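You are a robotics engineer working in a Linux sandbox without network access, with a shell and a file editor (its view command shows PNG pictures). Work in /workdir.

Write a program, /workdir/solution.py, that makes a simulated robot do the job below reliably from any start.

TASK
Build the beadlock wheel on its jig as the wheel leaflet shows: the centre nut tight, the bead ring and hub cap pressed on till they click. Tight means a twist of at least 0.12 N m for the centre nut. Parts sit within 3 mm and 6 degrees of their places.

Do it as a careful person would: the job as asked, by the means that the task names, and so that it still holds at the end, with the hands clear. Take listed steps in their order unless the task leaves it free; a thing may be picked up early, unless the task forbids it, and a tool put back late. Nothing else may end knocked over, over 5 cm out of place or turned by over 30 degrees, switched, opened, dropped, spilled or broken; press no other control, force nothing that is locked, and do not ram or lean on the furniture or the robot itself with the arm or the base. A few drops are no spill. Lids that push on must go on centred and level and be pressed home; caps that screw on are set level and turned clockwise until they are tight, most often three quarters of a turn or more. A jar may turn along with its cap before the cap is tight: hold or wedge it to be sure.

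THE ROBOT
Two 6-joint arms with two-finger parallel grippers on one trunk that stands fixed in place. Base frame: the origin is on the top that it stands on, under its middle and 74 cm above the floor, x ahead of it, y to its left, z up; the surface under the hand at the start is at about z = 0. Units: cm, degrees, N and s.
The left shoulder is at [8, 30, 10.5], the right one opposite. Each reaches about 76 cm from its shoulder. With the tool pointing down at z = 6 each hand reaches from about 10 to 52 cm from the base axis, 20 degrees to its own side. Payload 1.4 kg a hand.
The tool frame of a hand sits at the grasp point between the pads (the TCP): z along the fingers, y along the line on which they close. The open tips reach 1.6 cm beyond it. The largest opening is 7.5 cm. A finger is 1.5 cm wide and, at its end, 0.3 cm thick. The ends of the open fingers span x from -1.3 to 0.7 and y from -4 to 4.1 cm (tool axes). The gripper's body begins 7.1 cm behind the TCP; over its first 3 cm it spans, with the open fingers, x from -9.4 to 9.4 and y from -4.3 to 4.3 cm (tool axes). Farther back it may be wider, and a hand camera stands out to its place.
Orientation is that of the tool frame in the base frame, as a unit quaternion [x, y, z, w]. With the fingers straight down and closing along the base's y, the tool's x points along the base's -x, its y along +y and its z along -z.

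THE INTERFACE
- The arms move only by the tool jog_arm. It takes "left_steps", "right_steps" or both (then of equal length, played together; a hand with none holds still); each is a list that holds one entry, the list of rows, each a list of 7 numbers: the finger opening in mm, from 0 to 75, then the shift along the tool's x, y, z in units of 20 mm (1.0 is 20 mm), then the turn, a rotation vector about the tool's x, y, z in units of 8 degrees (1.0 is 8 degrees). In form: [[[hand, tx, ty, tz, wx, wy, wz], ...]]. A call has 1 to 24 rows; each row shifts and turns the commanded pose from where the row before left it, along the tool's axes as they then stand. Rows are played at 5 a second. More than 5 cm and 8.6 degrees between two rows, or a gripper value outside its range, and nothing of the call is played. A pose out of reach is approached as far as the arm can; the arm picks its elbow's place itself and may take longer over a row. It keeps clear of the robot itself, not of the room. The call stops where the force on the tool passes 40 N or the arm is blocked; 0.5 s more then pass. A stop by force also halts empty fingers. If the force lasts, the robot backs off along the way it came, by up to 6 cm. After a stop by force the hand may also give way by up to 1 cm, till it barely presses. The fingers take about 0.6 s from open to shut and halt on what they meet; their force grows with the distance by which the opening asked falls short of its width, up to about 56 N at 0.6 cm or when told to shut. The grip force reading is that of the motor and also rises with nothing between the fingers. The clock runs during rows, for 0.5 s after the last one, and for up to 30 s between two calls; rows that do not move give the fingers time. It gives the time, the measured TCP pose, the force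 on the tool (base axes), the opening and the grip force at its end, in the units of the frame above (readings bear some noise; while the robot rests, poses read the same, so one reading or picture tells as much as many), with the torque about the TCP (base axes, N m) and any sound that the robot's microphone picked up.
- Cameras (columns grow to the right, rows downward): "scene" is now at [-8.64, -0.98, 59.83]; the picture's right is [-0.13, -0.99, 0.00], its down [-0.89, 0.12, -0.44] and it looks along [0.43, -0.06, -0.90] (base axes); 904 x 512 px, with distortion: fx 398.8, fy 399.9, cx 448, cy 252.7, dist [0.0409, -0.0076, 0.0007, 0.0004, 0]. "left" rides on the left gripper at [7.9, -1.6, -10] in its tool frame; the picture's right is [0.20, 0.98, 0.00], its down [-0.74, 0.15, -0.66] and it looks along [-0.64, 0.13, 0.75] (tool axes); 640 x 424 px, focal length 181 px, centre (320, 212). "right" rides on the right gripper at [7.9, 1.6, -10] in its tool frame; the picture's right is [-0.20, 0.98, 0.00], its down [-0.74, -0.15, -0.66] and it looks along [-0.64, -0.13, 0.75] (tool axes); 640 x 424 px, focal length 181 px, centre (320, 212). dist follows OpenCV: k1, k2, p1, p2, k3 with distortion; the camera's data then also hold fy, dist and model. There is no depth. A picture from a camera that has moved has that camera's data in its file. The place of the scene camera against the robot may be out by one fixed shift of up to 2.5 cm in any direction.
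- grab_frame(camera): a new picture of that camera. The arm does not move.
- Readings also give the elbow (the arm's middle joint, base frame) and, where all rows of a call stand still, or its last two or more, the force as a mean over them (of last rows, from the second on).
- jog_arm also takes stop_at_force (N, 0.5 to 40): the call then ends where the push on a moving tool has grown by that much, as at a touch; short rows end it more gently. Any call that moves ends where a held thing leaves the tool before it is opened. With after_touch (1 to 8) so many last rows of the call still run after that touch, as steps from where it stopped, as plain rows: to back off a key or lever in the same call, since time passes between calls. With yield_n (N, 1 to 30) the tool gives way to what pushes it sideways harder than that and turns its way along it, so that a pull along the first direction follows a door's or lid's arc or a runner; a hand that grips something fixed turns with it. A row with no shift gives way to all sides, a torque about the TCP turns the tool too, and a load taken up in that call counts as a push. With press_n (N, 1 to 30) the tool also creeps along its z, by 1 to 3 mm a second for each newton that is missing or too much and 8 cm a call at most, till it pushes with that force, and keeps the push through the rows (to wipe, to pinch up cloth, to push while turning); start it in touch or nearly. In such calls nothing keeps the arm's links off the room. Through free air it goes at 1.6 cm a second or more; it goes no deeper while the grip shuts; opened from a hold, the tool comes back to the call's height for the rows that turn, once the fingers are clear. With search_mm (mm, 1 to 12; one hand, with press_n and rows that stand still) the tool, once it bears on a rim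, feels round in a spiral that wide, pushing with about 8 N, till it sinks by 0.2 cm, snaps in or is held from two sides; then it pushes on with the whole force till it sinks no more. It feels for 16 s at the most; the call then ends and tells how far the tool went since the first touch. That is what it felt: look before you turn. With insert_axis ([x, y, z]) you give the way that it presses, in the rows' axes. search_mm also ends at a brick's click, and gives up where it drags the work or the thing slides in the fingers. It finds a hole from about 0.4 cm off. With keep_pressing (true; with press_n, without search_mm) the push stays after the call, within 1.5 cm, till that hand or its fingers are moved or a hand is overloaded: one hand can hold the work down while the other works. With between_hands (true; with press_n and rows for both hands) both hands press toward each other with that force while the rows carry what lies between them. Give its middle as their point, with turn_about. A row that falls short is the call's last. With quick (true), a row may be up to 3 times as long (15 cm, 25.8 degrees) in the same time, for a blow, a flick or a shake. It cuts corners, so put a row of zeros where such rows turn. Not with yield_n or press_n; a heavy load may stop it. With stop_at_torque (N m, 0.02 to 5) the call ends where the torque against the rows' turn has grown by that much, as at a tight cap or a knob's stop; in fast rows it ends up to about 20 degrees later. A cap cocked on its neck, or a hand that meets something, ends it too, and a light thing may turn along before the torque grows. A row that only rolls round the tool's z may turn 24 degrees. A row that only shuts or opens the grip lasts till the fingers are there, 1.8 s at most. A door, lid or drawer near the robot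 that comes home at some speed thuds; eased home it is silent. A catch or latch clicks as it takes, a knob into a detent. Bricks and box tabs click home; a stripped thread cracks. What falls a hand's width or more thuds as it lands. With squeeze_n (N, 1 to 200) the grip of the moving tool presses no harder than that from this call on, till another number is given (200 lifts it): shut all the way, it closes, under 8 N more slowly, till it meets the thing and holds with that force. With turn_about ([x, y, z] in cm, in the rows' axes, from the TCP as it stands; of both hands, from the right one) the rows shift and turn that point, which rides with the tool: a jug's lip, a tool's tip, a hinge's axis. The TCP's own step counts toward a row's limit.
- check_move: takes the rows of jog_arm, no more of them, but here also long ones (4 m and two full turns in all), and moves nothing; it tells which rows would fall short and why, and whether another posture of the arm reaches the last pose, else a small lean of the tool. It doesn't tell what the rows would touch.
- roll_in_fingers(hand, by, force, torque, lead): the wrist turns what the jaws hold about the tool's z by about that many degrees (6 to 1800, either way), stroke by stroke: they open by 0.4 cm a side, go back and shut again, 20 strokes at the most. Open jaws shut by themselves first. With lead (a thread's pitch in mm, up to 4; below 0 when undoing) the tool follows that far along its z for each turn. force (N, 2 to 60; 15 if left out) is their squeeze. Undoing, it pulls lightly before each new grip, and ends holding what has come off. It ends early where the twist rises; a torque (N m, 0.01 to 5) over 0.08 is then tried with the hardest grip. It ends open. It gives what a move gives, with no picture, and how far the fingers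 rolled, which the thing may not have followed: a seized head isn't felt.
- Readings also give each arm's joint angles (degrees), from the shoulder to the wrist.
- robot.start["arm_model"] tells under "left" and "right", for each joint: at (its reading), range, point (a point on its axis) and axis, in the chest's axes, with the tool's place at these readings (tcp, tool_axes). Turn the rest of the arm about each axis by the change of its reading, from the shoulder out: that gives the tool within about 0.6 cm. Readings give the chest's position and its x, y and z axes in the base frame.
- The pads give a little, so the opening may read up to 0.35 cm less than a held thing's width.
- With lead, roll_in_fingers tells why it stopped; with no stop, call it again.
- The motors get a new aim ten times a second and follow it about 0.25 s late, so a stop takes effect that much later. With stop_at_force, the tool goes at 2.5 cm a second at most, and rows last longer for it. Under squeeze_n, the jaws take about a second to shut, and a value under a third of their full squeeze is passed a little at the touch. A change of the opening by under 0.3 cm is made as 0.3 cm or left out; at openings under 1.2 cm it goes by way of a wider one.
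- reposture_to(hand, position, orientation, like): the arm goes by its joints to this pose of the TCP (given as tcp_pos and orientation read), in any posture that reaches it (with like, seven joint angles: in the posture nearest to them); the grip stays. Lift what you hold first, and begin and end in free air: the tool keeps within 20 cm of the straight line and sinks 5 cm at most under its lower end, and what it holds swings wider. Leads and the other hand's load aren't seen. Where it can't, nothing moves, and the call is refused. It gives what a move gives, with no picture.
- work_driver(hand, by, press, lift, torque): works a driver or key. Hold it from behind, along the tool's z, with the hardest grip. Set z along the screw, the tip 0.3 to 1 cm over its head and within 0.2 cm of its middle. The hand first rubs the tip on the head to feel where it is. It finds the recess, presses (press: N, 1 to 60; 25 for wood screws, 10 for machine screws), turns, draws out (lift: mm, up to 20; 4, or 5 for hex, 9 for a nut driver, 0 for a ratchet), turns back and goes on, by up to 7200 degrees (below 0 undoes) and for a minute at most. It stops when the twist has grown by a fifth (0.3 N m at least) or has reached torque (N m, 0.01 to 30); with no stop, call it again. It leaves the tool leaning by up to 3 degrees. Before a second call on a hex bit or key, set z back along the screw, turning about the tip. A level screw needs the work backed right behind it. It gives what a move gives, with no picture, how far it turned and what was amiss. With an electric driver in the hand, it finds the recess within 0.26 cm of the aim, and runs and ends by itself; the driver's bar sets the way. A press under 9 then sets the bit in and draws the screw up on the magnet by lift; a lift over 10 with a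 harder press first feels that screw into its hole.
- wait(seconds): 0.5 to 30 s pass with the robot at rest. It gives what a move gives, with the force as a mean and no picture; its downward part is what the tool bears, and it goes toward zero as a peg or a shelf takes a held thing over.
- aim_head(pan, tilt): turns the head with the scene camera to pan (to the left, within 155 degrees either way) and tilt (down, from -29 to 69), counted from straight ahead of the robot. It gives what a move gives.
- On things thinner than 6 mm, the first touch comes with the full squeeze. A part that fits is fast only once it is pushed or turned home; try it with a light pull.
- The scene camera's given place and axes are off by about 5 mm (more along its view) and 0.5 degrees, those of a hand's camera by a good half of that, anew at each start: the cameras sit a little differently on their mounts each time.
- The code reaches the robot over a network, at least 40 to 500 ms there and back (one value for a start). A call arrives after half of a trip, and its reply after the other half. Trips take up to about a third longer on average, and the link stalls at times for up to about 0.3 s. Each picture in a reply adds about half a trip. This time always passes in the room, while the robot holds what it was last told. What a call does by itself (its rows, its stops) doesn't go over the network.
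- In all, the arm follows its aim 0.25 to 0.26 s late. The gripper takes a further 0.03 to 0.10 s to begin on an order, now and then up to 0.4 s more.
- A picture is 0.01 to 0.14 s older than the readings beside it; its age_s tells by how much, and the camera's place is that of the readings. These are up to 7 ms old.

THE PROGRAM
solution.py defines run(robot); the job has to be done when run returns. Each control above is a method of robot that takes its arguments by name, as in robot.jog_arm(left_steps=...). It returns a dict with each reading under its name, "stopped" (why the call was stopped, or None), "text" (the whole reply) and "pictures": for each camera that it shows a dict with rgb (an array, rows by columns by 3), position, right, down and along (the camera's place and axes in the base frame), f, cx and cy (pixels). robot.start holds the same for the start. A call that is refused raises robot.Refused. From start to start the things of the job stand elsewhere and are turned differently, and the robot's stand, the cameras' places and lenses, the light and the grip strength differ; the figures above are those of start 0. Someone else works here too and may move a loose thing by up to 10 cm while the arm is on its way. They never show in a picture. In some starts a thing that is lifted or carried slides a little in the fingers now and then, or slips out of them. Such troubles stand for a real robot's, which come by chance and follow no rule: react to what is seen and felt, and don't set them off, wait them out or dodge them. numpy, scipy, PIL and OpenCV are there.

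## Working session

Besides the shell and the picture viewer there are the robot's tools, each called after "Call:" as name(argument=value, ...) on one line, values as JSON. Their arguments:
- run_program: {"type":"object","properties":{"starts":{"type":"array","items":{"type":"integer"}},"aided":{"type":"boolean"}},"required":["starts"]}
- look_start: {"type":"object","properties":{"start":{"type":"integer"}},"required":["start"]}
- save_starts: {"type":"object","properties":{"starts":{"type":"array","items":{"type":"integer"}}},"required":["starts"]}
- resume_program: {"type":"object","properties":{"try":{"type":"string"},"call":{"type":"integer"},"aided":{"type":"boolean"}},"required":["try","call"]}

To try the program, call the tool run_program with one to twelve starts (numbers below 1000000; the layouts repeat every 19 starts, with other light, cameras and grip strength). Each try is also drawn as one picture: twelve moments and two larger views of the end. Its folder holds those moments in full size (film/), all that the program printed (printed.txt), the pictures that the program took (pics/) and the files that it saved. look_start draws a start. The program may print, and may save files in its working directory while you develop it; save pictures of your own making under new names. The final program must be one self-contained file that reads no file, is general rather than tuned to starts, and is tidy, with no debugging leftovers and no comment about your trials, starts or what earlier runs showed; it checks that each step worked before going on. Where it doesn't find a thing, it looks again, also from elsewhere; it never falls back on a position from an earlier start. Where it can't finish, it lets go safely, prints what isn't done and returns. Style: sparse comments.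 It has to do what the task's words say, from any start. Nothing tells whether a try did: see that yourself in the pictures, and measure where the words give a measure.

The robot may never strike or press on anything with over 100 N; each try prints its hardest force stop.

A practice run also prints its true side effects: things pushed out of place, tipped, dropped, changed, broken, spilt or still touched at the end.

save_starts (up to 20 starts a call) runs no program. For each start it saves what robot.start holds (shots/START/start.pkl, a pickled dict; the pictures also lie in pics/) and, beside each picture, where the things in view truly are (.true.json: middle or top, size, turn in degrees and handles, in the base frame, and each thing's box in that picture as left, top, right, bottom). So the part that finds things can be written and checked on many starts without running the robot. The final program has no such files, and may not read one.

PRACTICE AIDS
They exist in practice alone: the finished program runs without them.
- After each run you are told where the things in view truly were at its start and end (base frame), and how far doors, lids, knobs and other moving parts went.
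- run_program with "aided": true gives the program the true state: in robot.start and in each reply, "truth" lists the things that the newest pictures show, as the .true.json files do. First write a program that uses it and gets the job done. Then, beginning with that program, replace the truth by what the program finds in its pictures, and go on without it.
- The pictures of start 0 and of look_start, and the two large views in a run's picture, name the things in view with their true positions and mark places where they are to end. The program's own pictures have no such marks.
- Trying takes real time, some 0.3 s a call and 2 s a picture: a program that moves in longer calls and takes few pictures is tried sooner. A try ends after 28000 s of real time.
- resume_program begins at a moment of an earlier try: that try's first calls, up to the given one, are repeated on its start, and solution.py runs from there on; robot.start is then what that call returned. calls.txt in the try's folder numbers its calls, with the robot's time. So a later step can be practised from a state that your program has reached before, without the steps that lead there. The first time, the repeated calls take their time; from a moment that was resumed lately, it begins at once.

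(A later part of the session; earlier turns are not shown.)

```bash
cd /workdir; sed -n 620,1210p solution.py
```

```text
class Kind:
    name: str
    colour: str
    shape: Shape
    rim: tuple = ()         # radius and height of its clearest circle
    seat: float = 0         # height of its foot on the jig
    sink: float = 0         # how much lower it goes when it is fastened
    entry: float = 0        # how far above its seat it meets the first close fit
    width: float = 0        # as the fingers read it
    tips: float = 0         # height of the fingertips over its foot
    offset: tuple = (0, 0)  # of the fingers from its axis, along the tool's x and y
    period: float = 0       # the turn after which it looks the same, unless it is round
    recline: float = 90     # its tilt when it is set down on its side
    squeeze: float = 25
    count: int = 1

    @property
    def small(self):
        return self.shape.radius < 1.5

    def reversed(self, pose):
        return pose @ frame(self.shape.height * UP, 180 * AHEAD)

    def righted(self, pose):
        """The same pose, counted right way up if both ends of the part are alike."""
        return self.reversed(pose) if pose[2, 2] < 0 and self in (WEIGHT, INNER, TYRE) else pose


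REAR = Kind("rear rim half", "grey",
            Shape((0, 0, 0, 3, 0, 0.25), (0, 0, 2.23, 2.37, 0.25, 1.7), (0, 0, 0, 0.38, 1.7, 6.6),
                  (0, 0, 0, 2.3, 0.2, 0.7), *[(x, y, 0.65, 0.8, 0.7, 1.7) for x, y, _ in POCKETS]),
            rim=(2.3, 1.7), seat=2.2, entry=0.45, width=4.74, tips=0.62, period=90)
WEIGHT = Kind("brass weight", "brass", Shape((0, 0, 0, 0.6, 0.05, 2.15)),
              rim=(0.58, 2.2), seat=2.9, entry=1.0, width=1.1, tips=1.2, count=4)
INNER = Kind("inner ring", "blue", Shape((0, 0, 2.45, 2.65, 0, 2.6)),
             rim=(2.55, 2.6), seat=2.5, entry=1.45, width=5.3, tips=1.0)
TYRE = Kind("tyre", "black", Shape((0, 0, 3, 6, 0, 4), (0, 0, 2.75, 3.1, 0.3, 3.7)),
            rim=(5.7, 4), seat=2.5, entry=2.6, width=3.4, tips=2.8, offset=(0.35, 4.3), squeeze=42)
FRONT = Kind("front rim half", "black",
             Shape((0, 0, 2.38, 2.97, 1.55, 1.66), (0, 0, 2.38, 2.58, 0, 1.6), (0, 0, 0.5, 1, 0, 2)),
             rim=(2.95, 1.6), seat=5.1, entry=3.7, width=1.9, tips=1.1, period=60, recline=76)
BEAD = Kind("bead ring", "red", Shape((0, 0, 2.03, 2.85, 0.3, 0.8), (0, 0, 2.03, 2.17, 0, 0.35)),
            rim=(2.8, 0.85), seat=6.74, sink=0.12, entry=0.3, width=5.7, tips=0.3, recline=64)
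NUT = Kind("centre nut", "brass", Shape((0, 0, 0.43, 1, 0.3, 1), (0, 0, 0.4, 0.58, 0, 0.97)),
           rim=(0.98, 1), seat=7.8, sink=0.7, entry=1.0, width=2.0, tips=0.25)
CAP = Kind("hub cap", "red", Shape((0, 0, 0, 0.75, 0, 1.1)),
           rim=(0.73, 1.1), seat=8.25, entry=0.55, width=1.4, tips=0.25)
KINDS = REAR, WEIGHT, INNER, TYRE, FRONT, BEAD, NUT, CAP
WHEEL_TOP = BEAD.seat - BEAD.sink + BEAD.shape.height
THUMB_NUT = Kind("gearbox's thumb nut", "red", Shape((0, 0, 0.25, 0.9, 0, 1.2)))


@dataclass(eq=False)
class Thing:
    shape: Shape
    pose: np.ndarray

    @property
    def place(self):
        return self.pose[:3, 3]

    @property
    def middle(self):
        return apply(self.pose, self.shape.height / 2 * UP)

    @property
    def skin(self):
        return apply(self.pose, self.shape.skin)

    def distance(self, points):
        return self.shape.distance(apply(inverse(self.pose), points))

    def hides(self, eye, points, shrink=0.02):
        back = inverse(self.pose)
        return self.shape.hides(apply(back, eye), apply(back, points), shrink)


class Part(Thing):
    def __init__(self, kind, pose):
        super().__init__(kind.shape, pose)
        self.kind, self.tried = kind, []
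        self.lost = self.tumbled = False

    @property
    def toppled(self):
        return tilt_of(self.pose) > 55 and self.kind is not TYRE

    @property
    def perched(self):
        """A small part on top of the wheel hardly stands out."""
        return self.kind.small and self.middle[2] > 7.2

    @property
    def waist(self):
        """The centre of its widest circle, across which it is taken when it has toppled."""
        return apply(self.pose, self.shape.tubes[0, 4:].mean() * UP)

    @property
    def width(self):
        return 2 * self.shape.radius if self.toppled and not self.kind.small else self.kind.width

    def lose(self, why):
        self.lost = True
        return Failure(f"the {self.kind.name} {why}")


def turned_about_middle(kind, pose, turn):
    middle = frame(kind.shape.height / 2 * UP)
    return nudged(pose @ middle, turn=turn) @ inverse(middle)


def laid_flat(kind, pose):
    """The nearest pose in which the part rests on the table."""
    lean = min(tilt_of(pose) - (0, kind.recline, 180), key=abs)
    pose = turned_about_middle(kind, pose, lean * unit(np.cross(pose[:3, 2], UP)))
    return kind.righted(nudged(pose, -min(Part(kind, pose).skin[:, 2].min(), pose[2, 3]) * UP))


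# ---------------------------------------------------------------- finding the parts

def colour_overlap(view, kind, pose):
    """From 0 to 1: how well the patch of the part's colour matches its silhouette."""
    middle = apply(pose, kind.shape.height / 2 * UP)
    reach = 1.2 * np.hypot(kind.shape.radius, kind.shape.height / 2)
    across = np.linalg.svd([middle - view.eye])[2][::-1]
    points = middle + grid(reach, reach / 12) @ across
    mask = view.sample(view.project(points), view.colours[kind.colour])
    telling = view.shows(points) & (mask >= 0)
    inside, coloured = Part(kind, pose).hides(view.eye, 2 * points[telling] - view.eye), mask[telling] > 0.5
    either = inside if kind.colour in ("grey", "black") else inside | coloured
    return (inside & coloured).sum() / max(either.sum(), 60)


def likeness(view, kind, pose, by_colour=1.0):
    return view.support(kind.shape, pose) * (1 - by_colour + by_colour * colour_overlap(view, kind, pose))


def match(view, kind, pose, reach, turns=(0,)):
    """The pose near the given one, at its level, where the part best fits the picture."""
    step = max(view.pixel_size(pose[:3, 3]), reach / 14)
    found = [view.search(kind.shape, pose @ frame(turn=turn * UP), grid(reach, step), 0.03) for turn in turns]
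    pose = max(found, key=lambda pair: pair[1])[0]
    return view.search(kind.shape, pose, grid(step, step / 3))[0]


def refit(view, kind, expected, offsets, spread):
    """The part's pose and its likeness, if it is as expected or has moved by one of the offsets."""
    moved, _ = view.search(kind.shape, expected, offsets, 0.06)
    poses = [fit([view], kind.shape, start, spread)[0] for start in (expected, moved)]
    if not kind.small:
        poses.append(fit([view], kind.shape, moved, [0.3, 0.3, 0.3, 5, 5, 5], widest=9)[0])
    scores = [likeness(view, kind, pose, 1 if rank else 0.65) - 0.025 * rank for rank, pose in enumerate(poses)]
    best = np.argmax(scores) if max(scores) > 1.35 * scores[0] else 0
    return poses[best], scores[best]


def any_turn(kind):
    return np.arange(0, 90, 10) if kind is REAR else (0,)


def circle_places(view, kind, middle, level):
    """Places where the picture has a circle of the part's size and colour."""
    step = 0.16
    radius, z = kind.rim
    xs, ys = np.arange(-4, middle[0] + 28, step), middle[1] + np.arange(-46, 40, step)
    points = np.stack(np.meshgrid(xs, ys, level + z, indexing="ij"), axis=-1)[:, :, 0]
    pixels = view.project(points)
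    inside = ((pixels > 2) & (pixels < view.size - 3)).all(-1)
    shade = view.sample(pixels, np.sqrt(view.image.min(2) + 10))
    slope = cv2.Sobel(shade, -1, 0, 1) + 1j * cv2.Sobel(shade, -1, 1, 0)
    edges = inside * slope ** 2 / (np.abs(slope) ** 2 + 4)
    ticks = np.arange(-int(radius / step) - 2, int(radius / step) + 3) * step
    spokes = ticks[:, None] + 1j * ticks
    ring = np.exp(-((np.abs(spokes) - radius) / step) ** 2).astype(np.float32)
    kernel = ring * np.exp(2j * np.angle(spokes)) / ring.sum()
    response = cv2.filter2D(edges.real, -1, kernel.real) + cv2.filter2D(edges.imag, -1, kernel.imag)
    band = ((np.abs(spokes) < radius) & (np.abs(spokes) > radius - 0.5)).astype(np.float32)
    coloured = inside * view.sample(pixels, view.colours[kind.colour])
    response = (response + 0.1) * cv2.filter2D(coloured, -1, band / band.sum())
    peaks = (response == cv2.dilate(response, np.ones((11, 11)))) & (response > 0.06)
    return points[peaks][np.argsort(-response[peaks])[:4]] - z * UP


def blob_places(view, kind, middle, level):
    """Places where the picture has a patch of about the part's size and colour."""
    _, _, stats, centres = cv2.connectedComponentsWithStats((view.colours[kind.colour] > 0).astype(np.uint8))
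    places = view.on_level(centres[1:], level + kind.shape.height / 2) * (1, 1, 0) + level * UP
    least, most = (0.6, 9) if kind.small else (6, 32)
    return [place for place, area in zip(places, stats[1:, cv2.CC_STAT_AREA])
            if area > 12 and least < area * view.pixel_size(place) ** 2 < most and norm(place - middle) < 60]


def likely_places(view, kind, middle, level=0):
    finders = [blob_places] if kind.small else [circle_places] + [blob_places] * (kind in (INNER, FRONT))
    return [place for find in finders for place in find(view, kind, middle, level)]


def is_thumb_nut(view, pose):
    """The gearbox's thumb nuts look much like the hub cap."""
    nut = match(view, THUMB_NUT, frame(Part(CAP, pose).middle * (1, 1, 0)), 0.8)
    return likeness(view, THUMB_NUT, nut) > likeness(view, CAP, pose)


def is_lookalike(views, kind, pose):
    """The tyre's open mouth looks much like the front half, except that the inner ring shows in it."""
    if kind is FRONT:
        return np.mean([colour_overlap(view, replace(FRONT, colour=INNER.colour), pose) for view in views]) > 0.045
    return kind is CAP and np.mean([is_thumb_nut(view, pose) for view in views]) > 0.4


def sightings(view, kind, middle):
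    """Upright poses in which the picture may show the part, each with its likeness."""
    found = []
    for place in likely_places(view, kind, middle):
        pose = match(view, kind, frame(place), 0.5, any_turn(kind))
        score = likeness(view, kind, pose)
        if score > 0.12 and not (kind is CAP and is_thumb_nut(view, pose)):
            found.append((pose, score))
    return found


def tally(views, kind, middle):
    """The poses on which several pictures agree, each with its support."""
    groups = []
    for view in views:
        for pose, score in sightings(view, kind, middle):
            weight = score ** 2 / view.pixel_size(pose[:3, 3])
            group = next((group for group in groups if norm(group[0][0][:3, 3] - pose[:3, 3]) < 1), None)
            if group is None:
                groups.append([(pose, score, weight, view)])
            elif group[-1][3] is not view:
                group.append((pose, score, weight, view))
    agreed = []
    for group in groups:
        poses, scores, weights, _ = zip(*group)
        if len(group) > 1:
            place = np.average([pose[:3, 3] for pose in poses], axis=0, weights=weights)
            support = np.mean(sorted(scores)[-3:]) * len(group) / (len(group) + 1)
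            agreed.append((frame(place, poses[np.argmax(weights)][:3, :3]), support))
    return agreed


def spaced(poses, gap):
    kept = []
    for pose in poses:
        if all(norm(pose[:3, 3] - other[:3, 3]) > gap for other in kept):
            kept.append(pose)
    return kept


def locate(views, kind, guesses):
    """The poses near these guesses, at any tilt, in which the pictures show the part, each with its likeness."""
    def promise(pose):
        return sum(colour_overlap(view, kind, pose) * (0.1 + view.search(kind.shape, pose, grid(0.6, 0.12))[1])
                   for view in views)

    def mean_likeness(pose):
        return np.mean(sorted(likeness(view, kind, pose) for view in views)[-3:])

    def tipped(start, turns):
        for tip in (0 * UP, *turns):
            pose = turned_about_middle(kind, start, tip)
            pose = nudged(pose, max(-Part(kind, pose).skin[:, 2].min(), 0) * kind.small * UP)
            pose, _ = fit(views, kind.shape, pose, [0.6, 0.6, 0.6, 12, 12, 12], widest=5 if kind.small else 12)
            pose = max((pose @ frame(turn=turn * UP) for turn in any_turn(kind)), key=mean_likeness)
            flat, _ = fit(views, kind.shape, laid_flat(kind, pose), [0.2, 0.2, 0, 0, 0, 8], widest=2)
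            yield kind.righted(pose), 0.85 * mean_likeness(pose)
            yield flat, mean_likeness(flat)

    sideways = compass(12)[:12 if kind is NUT else 6 * kind.small]
    tips = [*compass(6) * 25, *sideways * 90] + [180 * AHEAD] * (kind is FRONT)
    found = []
    for guess in spaced(sorted(spaced(guesses, 0.4), key=promise, reverse=True), 1.4)[:4]:
        found += tipped(guess, tips)
    for phase in (30, 0) if found and not kind.small else ():
        best, score = max(found, key=lambda entry: entry[1])
        if score < 0.25:
            found += tipped(best, compass(6, phase) * 20)
    return found


def spoke_turn(view, pose):
    """The front half's pose, turned so that its x axis runs between two spokes."""
    spokes = compass(72)
    points = apply(pose, (spokes * np.linspace(1.2, 2.1, 7)[:, None, None] + 0.9 * UP).reshape(-1, 3))
    seen = view.behind([Thing(FRONT.shape, pose)]).shows(points)
    shade = np.log(view.sample(view.project(points)).mean(1) + 10)
    wave = np.tile(np.exp(6j * np.radians(heading(spokes.T))), 7)
    phase = np.angle(((shade - np.average(shade, weights=seen + 1e-9)) * seen) @ wave, deg=True)
    return pose @ frame(turn=phase / 6 * UP)


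def pinpoint(view, kind, pose, reach):
    """The part's exact pose on the table from a close picture, and its likeness."""
    pose = match(view, kind, pose, reach, any_turn(kind))
    pose, _ = fit([view], kind.shape, pose, [0.15, 0.15, 0, 0, 0, 5 * (kind is REAR)])
    return spoke_turn(view, pose) if kind is FRONT else pose, likeness(view, kind, pose, 0.65)


def shows_top(view, kind, pose):
    """Whether the end that faces the camera, the top in this pose, truly is the top."""
    def shades(radius):
        return np.log(view.sample(view.project(apply(pose, compass(96) * radius + kind.rim[1] * UP))) + 10)

    if kind is BEAD:
        twelve_bolts = abs(np.fft.fft(shades(2.45) @ (-1, 1, 0))[12]) / 48
        return twelve_bolts > 0.07
    if kind is CAP:
        hole = (shades(0.58) - shades(0.28))[:, 0].mean()
        return hole < 0.3
    pose, _ = pinpoint(view, kind, pose, 0.3)
    near_side = compass(96) @ unit(apply(inverse(pose), view.eye) * (1, 1, 0)) > 0.75
    profile = np.array([shades(radius)[near_side, 0].mean() for radius in np.arange(0.4, 0.96, 0.05)])
    dark_collar = (bridged(profile) - profile).max()
    return dark_collar < 0.04


def right_way_round(views, kind, pose):
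    """The pose or its reverse, for the parts whose two ends have much the same outline."""
    votes = 0
    for view, (vote, end) in itertools.product(views, ((1, pose), (-1, kind.reversed(pose)))):
        in_sight = view.shows(apply(end, compass(24) * kind.rim[0] + kind.rim[1] * UP)).mean() > 0.7
        telling = 0.5 < unit(view.eye - end[:3, 3]) @ end[:3, 2] <= {BEAD: 1, NUT: 0.89, CAP: 1}.get(kind, 0)
        if in_sight and telling:
            votes += vote if shows_top(view, kind, end) else -vote
    return pose if votes >= 0 else kind.reversed(pose)


# ---------------------------------------------------------------- moving about

HEAD_POST = Shape((0, 0, 0, 5, 0, 4.8), (0, 0, 0, 4.2, 0, 9), (-1, 0, 0, 3.5, 0, 60))
SHOULDER = Shape((0, 0, 0, 5.5, 0, 14))
CLUTTER = 8.0   # how high things may stand where nobody has looked
FLANK = 44.0    # how far beside the jig a hand may go to look; a wall may stand beyond
BERTH = 5.5     # a hand that comes closer to the robot itself may be held back


class Room:
    """Knows what stands where, and takes the arms round it. One arm works while the other rests."""

    def __init__(self, arms):
        self.arms, self.things, self.surveyed = arms, [], None
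        trunk = np.vstack([HEAD_POST.tubes] + [SHOULDER.shifted(arm.base).tubes for arm in arms])
        self.body = {arm: Shape(*trunk, *self.limbs(other, other.solve(self.rest(other)), 4.5).tubes)
                     for arm, other in zip(arms, arms[::-1])}

    @property
    def clicks(self):
        """How many parts have been heard to snap home, and not to pop off again."""
        return max(sum(arm.sounds.count("snap") - arm.sounds.count("pop") for arm in self.arms), 0)

    def ground(self, points):
        """How high unknown things may stand. Beyond the far end of the surveyed patch leans the leaflet."""
        if self.surveyed is None:
            return np.full(len(points), CLUTTER)
        low, high = self.surveyed
        aside = np.maximum(low[1] - points[:, 1], points[:, 1] - high[1])
        return np.maximum(np.clip(2 * aside, 0, CLUTTER), 1.4 * (points[:, 0] - high[0]))

    @staticmethod
    def rest(arm):
        return frame(arm.base + (18, 0, 20), tool_turn(0, 15))

    @staticmethod
    def limbs(arm, joints, radius):
        """The room that the arm takes up."""
        tool, points, _ = arm.kinematics.chain(joints)
        spine = [*points[1:4], *apply(tool, [(-4.4, 0, -12), (5, 0, -10), (0, 0, -4)])]
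        beads = np.vstack([np.linspace(a, b, 5) for a, b in zip(spine, spine[1:])])
        return Shape(*[(x, y, 0, radius, z - radius, z + radius) for x, y, z in beads])

    @staticmethod
    def skin(arm):
        """Points all over the hand and its load, in the tool's frame."""
        points = hand_skin(round(max(arm.gap, arm.opening), 1))
        return points if arm.load is None else np.vstack([points, apply(arm.grip, arm.load.shape.skin)])

    def elbow_room(self, points, skip):
        """How far the points keep from the things on the table."""
        ground = self.ground(points)
        gaps = [np.where(ground > 0, points[:, 2] - ground, np.inf).min()]
        for thing in self.things:
            if thing not in skip and norm(points - thing.place).min() < thing.shape.radius + thing.shape.height + 8:
                gaps.append(thing.distance(points))
        return min(gaps)

    def clearance(self, arm, pose):
        """How far the hand and its load would keep from the table and the things on it."""
        points = apply(pose, self.skin(arm))
        return min(points[:, 2].min(), self.elbow_room(points, [arm.load]))

    def leeway(self, arm, pose):
        """How far the hand, its load and the forearm would keep from the rest of the robot."""
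        forearm = np.linspace(arm.base + 25 * UP, apply(pose, (-4.4, 0, -20)), 16)
        return min(self.body[arm].distance(apply(pose, self.skin(arm))), HEAD_POST.distance(forearm) - 4)

    def sidestep(self, arm, pose):
        """The pose moved out to give the rest of the robot a wide berth."""
        for _ in range(3):
            if (lack := BERTH - self.leeway(arm, pose)) < 0.2:
                break
            pose = max((nudged(pose, lack * way) for way in compass(16)),
                       key=lambda moved: self.leeway(arm, moved) - max(3 - arm.margin(moved), 0))
        return pose

    def allows(self, arm, pose):
        if (aside := self.sidestep(arm, pose)) is pose:
            return True
        self.make_way(arm)
        return arm.may_go(aside, nudged(pose, 0.3 * unit(difference(pose, aside)[0])))

    @staticmethod
    def raised(arm, pose, z):
        """The pose at another height, tipped outward as far as the arm needs, with its load over the same spot."""
        across = unit(np.cross(pose[:3, 3] - arm.base, UP))
        needed = np.clip(arm.margin(pose) - 0.01, 1.2, 2.5)
        lever = pose[:3, :3] @ (FINGERTIP * UP if arm.load is None else arm.grip[:3, 3])
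        for pitch in range(0, 70, 2):
            swing = (rotation(pitch * across) @ lever - lever) * (1, 1, 0)
            tipped = nudged(pose, (z - pose[2, 3]) * UP - swing, pitch * across)
            if arm.margin(tipped) > needed:
                return tipped
        raise Failure(f"the {arm.side} arm has no way there")

    def clear_height(self, arm, pose, margin=1.5):
        z = pose[2, 3]
        while (lack := margin - self.clearance(arm, self.raised(arm, pose, z))) > 0:
            z += max(lack, 0.4)
            if z > 45:
                raise Failure(f"the {arm.side} arm's way is blocked")
        return z

    def column(self, arm, pose, top):
        """Poses straight above the given one, from the bottom up."""
        heights = [z for z in pose[2, 3] + np.cumsum(np.minimum(0.5 + 0.3 * np.arange(40), 2)) if z < top - 0.2]
        return [self.raised(arm, pose, z) for z in heights]

    def rise(self, arm):
        top = self.clear_height(arm, arm.pose)
        arm.follow(eased(arm.pose, self.column(arm, arm.pose, top) + [self.raised(arm, arm.pose, top)]))

    def slide(self, arm, goal):
        """Straight down to a pose under the tool."""
        arm.follow(eased(arm.pose, self.column(arm, goal, arm.pose[2, 3])[::-1] + [goal]))

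    def travel(self, arm, goal):
        """Straight up, across just high enough to clear everything, and straight down."""
        def sweep(a, b):
            ends = arm.solve(a), arm.solve(b)
            count = np.ceil(max(norm(difference(b, a)[0]) / 2, np.abs(ends[1] - ends[0]).max() / 6))
            return [arm.pose_at(joints) for joints in np.linspace(*ends, int(count) + 1)[1:]]

        start = arm.pose
        out, back = self.sidestep(arm, start), self.sidestep(arm, goal)
        across = [self.sidestep(arm, pose) for pose in sweep(out, back)]
        poses = [start, *sweep(start, out), *across, *sweep(back, goal)]
        heights = [self.clear_height(arm, pose) for pose in poses]
        heights = bridged([max(heights[max(k - 1, 0):k + 2]) for k in range(len(poses))])
        way = self.column(arm, start, heights[0]) + [self.raised(arm, pose, z) for pose, z in zip(poses, heights)]
        arm.follow(eased(start, eased(start, way) + self.column(arm, goal, heights[-1])[::-1] + [goal]))

    def parked(self, arm):
        return norm(difference(arm.pose, self.rest(arm))[0]) < 4

    def park(self, arm):
        if not self.parked(arm):
            self.travel(arm, self.rest(arm))

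    def make_way(self, arm):
        for other in self.arms:
            if other is not arm:
                self.park(other)


# ---------------------------------------------------------------- finding the jig, and calibrating on it

def find_disc(view):
    """Where the jig's green disc stands, or None."""
    red, green, blue = np.moveaxis(view.image, 2, 0)
    mask = (green > 1.15 * red) & (green > 1.3 * blue) & (green > 25)
    _, _, stats, centres = cv2.connectedComponentsWithStats(mask.astype(np.uint8))
    for area, centre in sorted(zip(stats[1:, cv2.CC_STAT_AREA], centres[1:].tolist()), reverse=True)[:3]:
        place = view.on_level(centre, 1.7)
        if area > 60 and 7 < area * view.pixel_size(place) ** 2 < 45:
            return place * (1, 1, 0)
    return None


def find_screws(view, jig, reach=1.0):
    """The pixels of the jig's screws that show, by their numbers."""
    half = int(reach / 0.05)
    ticks = np.arange(-half - 11, half + 12) * 0.05
    patch = lattice(ticks, ticks, [0]).reshape(len(ticks), len(ticks), 3)
    template = cv2.GaussianBlur((norm(patch) > 0.37).astype(np.float32)[half:-half, half:-half], (0, 0), 1)
    found = {}
    for number, screw in enumerate(apply(jig, SCREWS)):
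        match = cv2.matchTemplate(view.sample(view.project(screw + patch)).mean(2), template, cv2.TM_CCOEFF_NORMED)
        i, j = np.unravel_index(match.argmax(), match.shape)
        if match[i, j] > 0.8 and 0 < min(i, j) and max(i, j) < 2 * half:
            peak = [(a - c) / (2 * (a - 2 * b + c)) for a, b, c in (match[i - 1:i + 2, j], match[i, j - 1:j + 2])]
            spot = screw + 0.05 * np.array([i - half + peak[0], j - half + peak[1], 0])
            if view.shows(spot + compass(8) * 0.45).all():
                found[number] = view.project(spot)
    return found


def find_jig(view):
    place = find_disc(view)
    if place is None:
        return None
    poses = [view.search(JIG, frame(place, yaw * UP), grid(0.8, 0.1)) for yaw in range(-90, 90, 3)]
    pose, score = max(poses, key=lambda found: found[1])
    return pose if score > 0.2 else None


def calibrate_mount(arm, pictures):
    """Sets the camera's place on the hand by the outline of the open fingers."""
    backdrop = np.sort([picture["rgb"] for picture in pictures], axis=0)[len(pictures) // 2:].mean(0)
    view = View(dict(pictures[0], rgb=backdrop), arm.mount, [(Hulls(lattice((-9, 3), (-9, 9), (-9, -4))), frame())])
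    pieces = finger_pieces(arm.gap)
    tries = [view.search(Hulls(*pieces[:2]), frame(depth * unit(view.eye)), grid(1.2, 0.06))
             for depth in np.arange(-0.75, 0.8, 0.3)]
    pose, _ = max(tries, key=lambda found: found[1])
    pose, score = fit([view], Hulls(*pieces), pose, [0.3, 0.3, 0.3, 0.1, 0.1, 0.1], frame())
    if score > 0.3:
        arm.mount = inverse(pose) @ arm.mount


class Calibration:
    """Fits the arms' errors and the jig's pose to the pixels of its screws."""

    def __init__(self, arms, jig):
        self.arms, self.jig, self.guess = arms, jig, jig.pose
        self.prior = np.concatenate([np.zeros(6)] + [Arm.USUAL_ERRORS] * len(arms))
        self.spread = np.concatenate([[1.5, 1.5, 0.2, 1, 1, 3]] + [Arm.ERROR_SPREAD] * len(arms))
        self.values = self.prior.copy()
        self.sightings = []

    def jig_pose(self, values):
        return nudged(self.guess, values[:3], values[3:6])

    def add(self, arm, snapshot):
        view = arm.view(*snapshot)
        place = find_disc(view)
        screws = {} if place is None else find_screws(view, frame(place, self.jig.pose[:3, :3]))
        if len(screws) >= 2:
            self.sightings.append((arm, snapshot[1], view, screws))
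            self.fit()
        return len(screws) >= 2

    def linearise(self, arm, joints, view, screws):
        def pixels(values):
            view.pose = arm.kinematics.pose(arm.bent(joints, values[6:])) @ arm.camera_on_tool(values[6:])
            return view.project(apply(self.jig_pose(values), SCREWS[list(screws)])).ravel()

        size = len(arm.errors)
        columns = np.r_[:6, 6 + size * self.arms.index(arm) + np.arange(size)]
        values = self.values[columns]
        expected = pixels(values)
        slopes = np.array([pixels(values + step) - expected for step in np.eye(len(values)) * 1e-3]).T / 1e-3
        noise = 0.12 ** 2 * np.eye(len(expected)) + 0.06 ** 2 * slopes[:, 6:12] @ slopes[:, 6:12].T
        whiten = np.linalg.inv(np.linalg.cholesky(noise))
        return columns, whiten @ slopes, whiten @ (np.ravel(list(screws.values())) - expected)

    def fit(self):
        for tolerance in (1e3, 10, 3):
            stiffness, pull = np.diag(self.spread ** -2.0), (self.prior - self.values) / self.spread ** 2
            for sighting in self.sightings:
                columns, slopes, misses = self.linearise(*sighting)
                weight = 1 / (1 + (misses ** 2).mean() / tolerance ** 2)
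                stiffness[np.ix_(columns, columns)] += weight * slopes.T @ slopes
                pull[columns] += weight * slopes.T @ misses
            self.values += np.linalg.solve(stiffness, pull)
        seen = self.jig_pose(self.values)
        self.jig.pose = frame(seen[:3, 3] * (1, 1, 0), heading(seen[:, 0]) * UP)
        for arm, errors in zip(self.arms, self.values[6:].reshape(len(self.arms), -1)):
            arm.errors, arm.stance = errors.copy(), self.jig.pose @ inverse(seen)


# ---------------------------------------------------------------- keeping track of the bench

class Wheel(Thing):
    """What has been built so far. Its frame is the jig's, turned along with the rear half."""

    def __init__(self):
        super().__init__(JIG, frame())
        self.fitted = []
        self.landmarks = JIG

    @property
    def on_top(self):
```

```bash
cd /workdir; sed -n 1210,1330p solution.py; echo .....; sed -n 1385,1530p solution.py
```

```text
    def on_top(self):
        return [Part(kind, self.pose @ frame(place)) for kind, place in self.fitted[-3:]]

    def count(self, kind):
        return sum(other is kind for other, _ in self.fitted)

    def covers(self, part, margin=0.0):
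        """The share of the part that lies under the wheel."""
        return self.hides(part.middle + 200 * UP, part.skin, -margin).mean()

    def seats(self, kind):
        """The poses, in the wheel's frame, in which the part would be in its place."""
        if kind is not WEIGHT:
            return [frame(kind.seat * UP, turn * UP) for turn in np.arange(0, 360, kind.period or 15)]
        taken = [place for other, place in self.fitted if other is WEIGHT]
        return [frame(place) for place in POCKETS + kind.seat * UP if all(norm(place - other) > 1 for other in taken)]

    def perches(self, kind):
        """Poses in which a fallen part may have come to rest on the wheel: in its place, on top, or leaning."""
        poses = self.seats(kind)[:kind.count]
        if kind.small:
            poses += [frame(spot + z * UP) for spot in grid(3, 0.6) for z in (7.3, 8.1) if self.count(FRONT)]
        else:
            for way, out, tilt, z in itertools.product(compass(12), (0.5, 1), (25, 45), np.arange(1, 9, 0.7)):
                upright = frame(out * kind.shape.radius * way + z * UP)
                poses.append(turned_about_middle(kind, upright, tilt * np.cross(UP, way)))
        return [self.pose @ pose for pose in poses]

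    def seat_at(self, kind, pose):
        """The free seat that a part in this pose fills, or None."""
        if tilt_of(pose) < (12 if kind.small else 5):
            for seat in self.seats(kind):
                if norm(Part(kind, self.pose @ seat).middle - Part(kind, pose).middle) < 0.33:
                    return seat
        return None

    def add(self, kind, seat):
        self.fitted.append((kind, seat[:3, 3]))
        self.reshape()

    def take_off(self):
        """No longer counts the last part as fitted, and returns it."""
        part = self.on_top[-1]
        self.fitted.pop()
        self.reshape()
        return part

    def fasten(self):
        kind = self.take_off().kind
        self.add(kind, frame((kind.seat - kind.sink) * UP))

    def reshape(self):
        tubes = [(kind, tube) for kind, place in self.fitted for tube in kind.shape.shifted(place).tubes]
        covered = (FRONT.seat + 0.5) * self.count(FRONT)
        self.shape = Shape(*JIG.tubes, *(tube for _, tube in tubes))
        self.landmarks = Shape(*[tube for kind, tube in tubes if kind is not TYRE and tube[5] > covered] or JIG.tubes)

    def locate(self, view):
        """The wheel's pose as it appears in this picture."""
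        if self.count(TYRE):
            view = view.behind([Thing(TYRE.shape.shifted(TYRE.seat * UP), self.pose)])
        pockets_show = self.count(REAR) and not self.count(INNER)
        pose, score = fit([view], self.landmarks, self.pose, [0.08, 0.08, 0.03, 0, 0, 3 * pockets_show])
        if score < (0.03 if self.count(FRONT) else 0.08):
            raise Failure("the wheel is not as it was left")
        self.pose = frame(self.place, pose[:3, :3])
        return pose


class Bench:
    """Finds the jig and the loose parts, and keeps their poses up to date."""

    def __init__(self, robot, room):
        self.robot, self.room = robot, room
        self.workers, self.strangers = [], []
        self.jig, self.wheel = Thing(JIG_PLATE, frame()), Wheel()
        self.scene_shift = frame()

    @property
    def loose(self):
        return [thing for thing in self.room.things if isinstance(thing, Part)]

    def scene(self):
        picture = self.robot.grab_frame(camera="scene")["pictures"]["scene"]
        view = View(picture, self.scene_shift @ View.reported_pose(picture))
        return view

    def set_up(self):
        self.room.make_way(None)
        for pan in (None, 0, -40, 40):
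            if pan is not None:
                self.robot.aim_head(pan=pan, tilt=58)
            scene = self.scene()
            if (guess := find_jig(scene)) is not None:
                break
        else:
            raise Failure("the jig was not found")
        self.jig.pose = guess
        views = self.calibrate()
        self.scene_shift = frame(self.jig.place - guess[:3, 3])
        scene.pose = self.scene_shift @ scene.pose
        self.wheel.pose = self.jig.pose
        self.room.things += [self.jig, self.wheel]
        self.survey(views + [scene])

    def viewpoints(self, arm, target, count):
        """Poses that show the target from postures that differ as much as they can."""
        poses = []
        for turn, pitch, distance, slant in lattice((-80, -40, 0, 40, 80), (0, 20, 40), (19, 26), (10, 25, 38)):
            turned = tool_turn(heading(target - arm.base) + turn, pitch)
            eye = target - distance * turned @ rotation(slant * LEFT) @ arm.mount[:3, 2]
            if norm((target - self.wheel.place)[:2]) > 6.5 and self.wheel.hides(eye, np.array([target + UP]))[0]:
                continue
            pose = frame(eye - turned @ arm.mount[:3, 3], turned)
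            hand = apply(pose, hand_skin(7.5)) - self.jig.place
            gap = min(self.room.clearance(arm, pose), hand[:, 2].min() - CLUTTER, FLANK - np.abs(hand[:, 1]).max())
            if gap > 1.5 and arm.margin(pose) > 5 and self.room.leeway(arm, pose) > BERTH:
                poses.append(pose)
        if len(poses) < count:
            return []
        postures = np.array([arm.solve(pose) for pose in poses]) * (2, 1, 1, 1, 1.5, 0.5)
.....

    def review(self, view, but=None):
        for part in self.loose:
            in_sight = view.behind(self.others(part)).shows(apply(part.pose, part.shape.skin)).mean() > 0.8
            if part is not but and in_sight and view.pixel_size(part.place) < 0.2:
                self.track(view, part)

    def sift(self, view, part):
        """The view with all that is known to be something else set aside."""
        alike = [other for other in self.loose + self.wheel.on_top
                 if other is not part and other.kind.colour == part.kind.colour]
        return view.behind(self.others(part)).discounting(alike if part.kind.small else [])

    def look_around(self, spot):
        """Pictures of a spot from several sides. Where the arms lack room, they aim nearer to the jig."""
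        for target in np.linspace(spot, self.jig.place + 10 * UP, 5):
            for arm in sorted(self.workers, key=lambda arm: abs(norm(spot - arm.base) - 32)):
                views = []
                for pose in self.viewpoints(arm, target, 4):
                    self.room.make_way(arm)
                    self.room.travel(arm, pose)
                    views.append(arm.look())
                if views:
                    return views
        raise Failure("no hand has room to look around")

    def could_rest(self, part):
        """Whether the part would rest on the table or on something, without cutting into it."""
        if part.place[0] > self.jig.place[0] + 23 or any(norm(part.middle - arm.base) < 10 for arm in self.room.arms):
            return False
        if any(norm(part.middle - other.middle) < 1.1 for other in self.loose):
            return False
        if not part.kind.small and self.wheel.covers(part) > 0.6:
            return False
        waist = apply(part.pose, part.shape.skin * (1, 1, 0) + part.shape.height / 2 * UP * part.kind.small)
        gap = min(thing.distance(np.vstack([part.skin, waist])) for thing in self.loose + [self.wheel, self.jig])
        flat = Part(part.kind, laid_flat(part.kind, part.pose))
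        lies_flat = norm(part.skin - flat.skin).max() < (0.3 if part.kind.small else 0.9)
        borne = (part.kind.small or self.is_free(part.pose, part.kind)) if lies_flat else gap < 0.9
        return borne and min(gap, part.skin[:, 2].min()) > -0.45

    def suspects(self, view, kind, level=0):
        return [place for place in likely_places(view, kind, self.jig.place, level)
                if all(norm(place - stranger) > 2.5 for stranger in self.strangers)]

    def hints(self, part):
        """Spots worth a closer look: where the part was, what the head's camera suggests, and all round the jig."""
        yield part.place * (1, 1, 0)
        self.room.make_way(None)
        places = self.suspects(self.sift(self.scene(), part), part.kind)
        places = [place for place in places if self.is_free(frame(place), part.kind)]
        yield from sorted(places, key=lambda place: norm(place - part.place))[:2]
        yield from self.jig.place + compass(4, -90) * (14, 20, 0)

    def guesses(self, views, kind):
        """Poses worth trying: upright at any height, on its side on the table, or on the wheel."""
        levels = np.arange(0, 9.5, 0.8)
        poses = [frame(place) for view in views for level in levels for place in self.suspects(view, kind, level)]
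        if kind in (INNER, FRONT):
            for pose in spaced([pose for pose in poses if 1 < pose[2, 3] < 2], 0.8):
                poses += [laid_flat(kind, turned_about_middle(kind, pose, tip)) for tip in compass(12) * kind.recline]
        return [pose for pose in poses + self.wheel.perches(kind) if self.could_rest(Part(kind, pose))]

    def identify(self, views, part):
        """The pose in which these pictures show the lost part, or None."""
        views, kind = [self.sift(view, part) for view in views], part.kind
        for pose, score in sorted(locate(views, kind, self.guesses(views, kind)), key=lambda entry: -entry[1]):
            found = Part(kind, pose)
            likely = score > (0.09 if found.perched else 0.17)
            if likely and self.could_rest(found) and not is_lookalike(views, kind, pose):
                return right_way_round(views, kind, pose)
        return None

    def search(self, part):
        haze = Thing(Shape((0, 0, 0, 12, 0, part.skin[:, 2].max())), frame(part.place * (1, 1, 0)))
        for spot in self.hints(part):
            self.room.things.append(haze)
            try:
                views = self.look_around(spot)
            finally:
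                self.room.things.remove(haze)
            for view in views[:2]:
                self.review(view)
            if (pose := self.identify(views, part)) is not None:
                return pose
        raise Missing(f"the {part.kind.name} was not found")

    def find(self, kind):
        """A loose part of this kind, searched for if it has been lost or not seen yet."""
        parts = sorted((part for part in self.loose if part.kind is kind), key=lambda part: not part.lost)
        part = parts[0] if parts else Part(kind, self.jig.pose)
        if part.lost or not parts:
            self.room.things = [thing for thing in self.room.things if thing is not part]
            try:
                part.lost = part.tumbled = True
                part.pose, part.lost = self.search(part), False
            finally:
                self.room.things.insert(0, part)
        return part

    def book(self, part):
        """Counts the part as fitted if it is in its place, and tells whether it is."""
        seat = self.wheel.seat_at(part.kind, part.pose)
        if seat is not None:
            self.room.things.remove(part)
            self.wheel.add(part.kind, seat)
        return seat is not None

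    def doubt(self, kind):
        """Has the part searched for again, if it was the last to be fitted."""
        if self.wheel.fitted[-1][0] is kind:
            self.room.things.append(self.wheel.take_off())
            self.room.things[-1].lost = True

    def free_spot(self, part, arm):
        """A place near the jig with room for the part and the hand."""
        spots = self.jig.place + grid(20, 2)
        spots = spots[(spots[:, 0] < self.jig.place[0] + 12) & (norm(spots - arm.base) > 17 + part.shape.radius)]
        gaps = [norm((spots - thing.place)[:, :2]) - thing.shape.radius - part.shape.radius
                for thing in self.room.things + [Thing(HEAD_POST, frame())] if thing is not part]
        return spots[np.argmin(((norm(spots - arm.base) - 28) / 4) ** 2 + np.maximum(9 - np.min(gaps, axis=0), 0) ** 2)]


# ---------------------------------------------------------------- picking and placing

PAD = np.array([0, 0, FINGERTIP - 0.45])
GRIP_ROOM = 1.4
PITCHES = 0, 8, -8, 16, -16, 24, -24, 32, -32, 39, -39, 45, -45
STEEP_PITCHES = 52, -52, 59, -59, 66, -66
DETOUR_COST = 12


class Handling:
    """Brings one part to the wheel, or first to a spot and pose from which that can be done."""

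    def __init__(self, bench, part):
        self.bench, self.room, self.wheel = bench, bench.room, bench.wheel
        self.part, self.kind, self.clicks = part, part.kind, bench.room.clicks
        self.look_rise = 1.5 + min(self.kind.shape.height - self.kind.tips, 2)

    @property
    def opening(self):
        return round(min(self.part.width + GRIP_ROOM, 7.5), 1)

    def grasps(self, arm, pitch):
        part, (along, aside) = self.part, self.kind.offset
```

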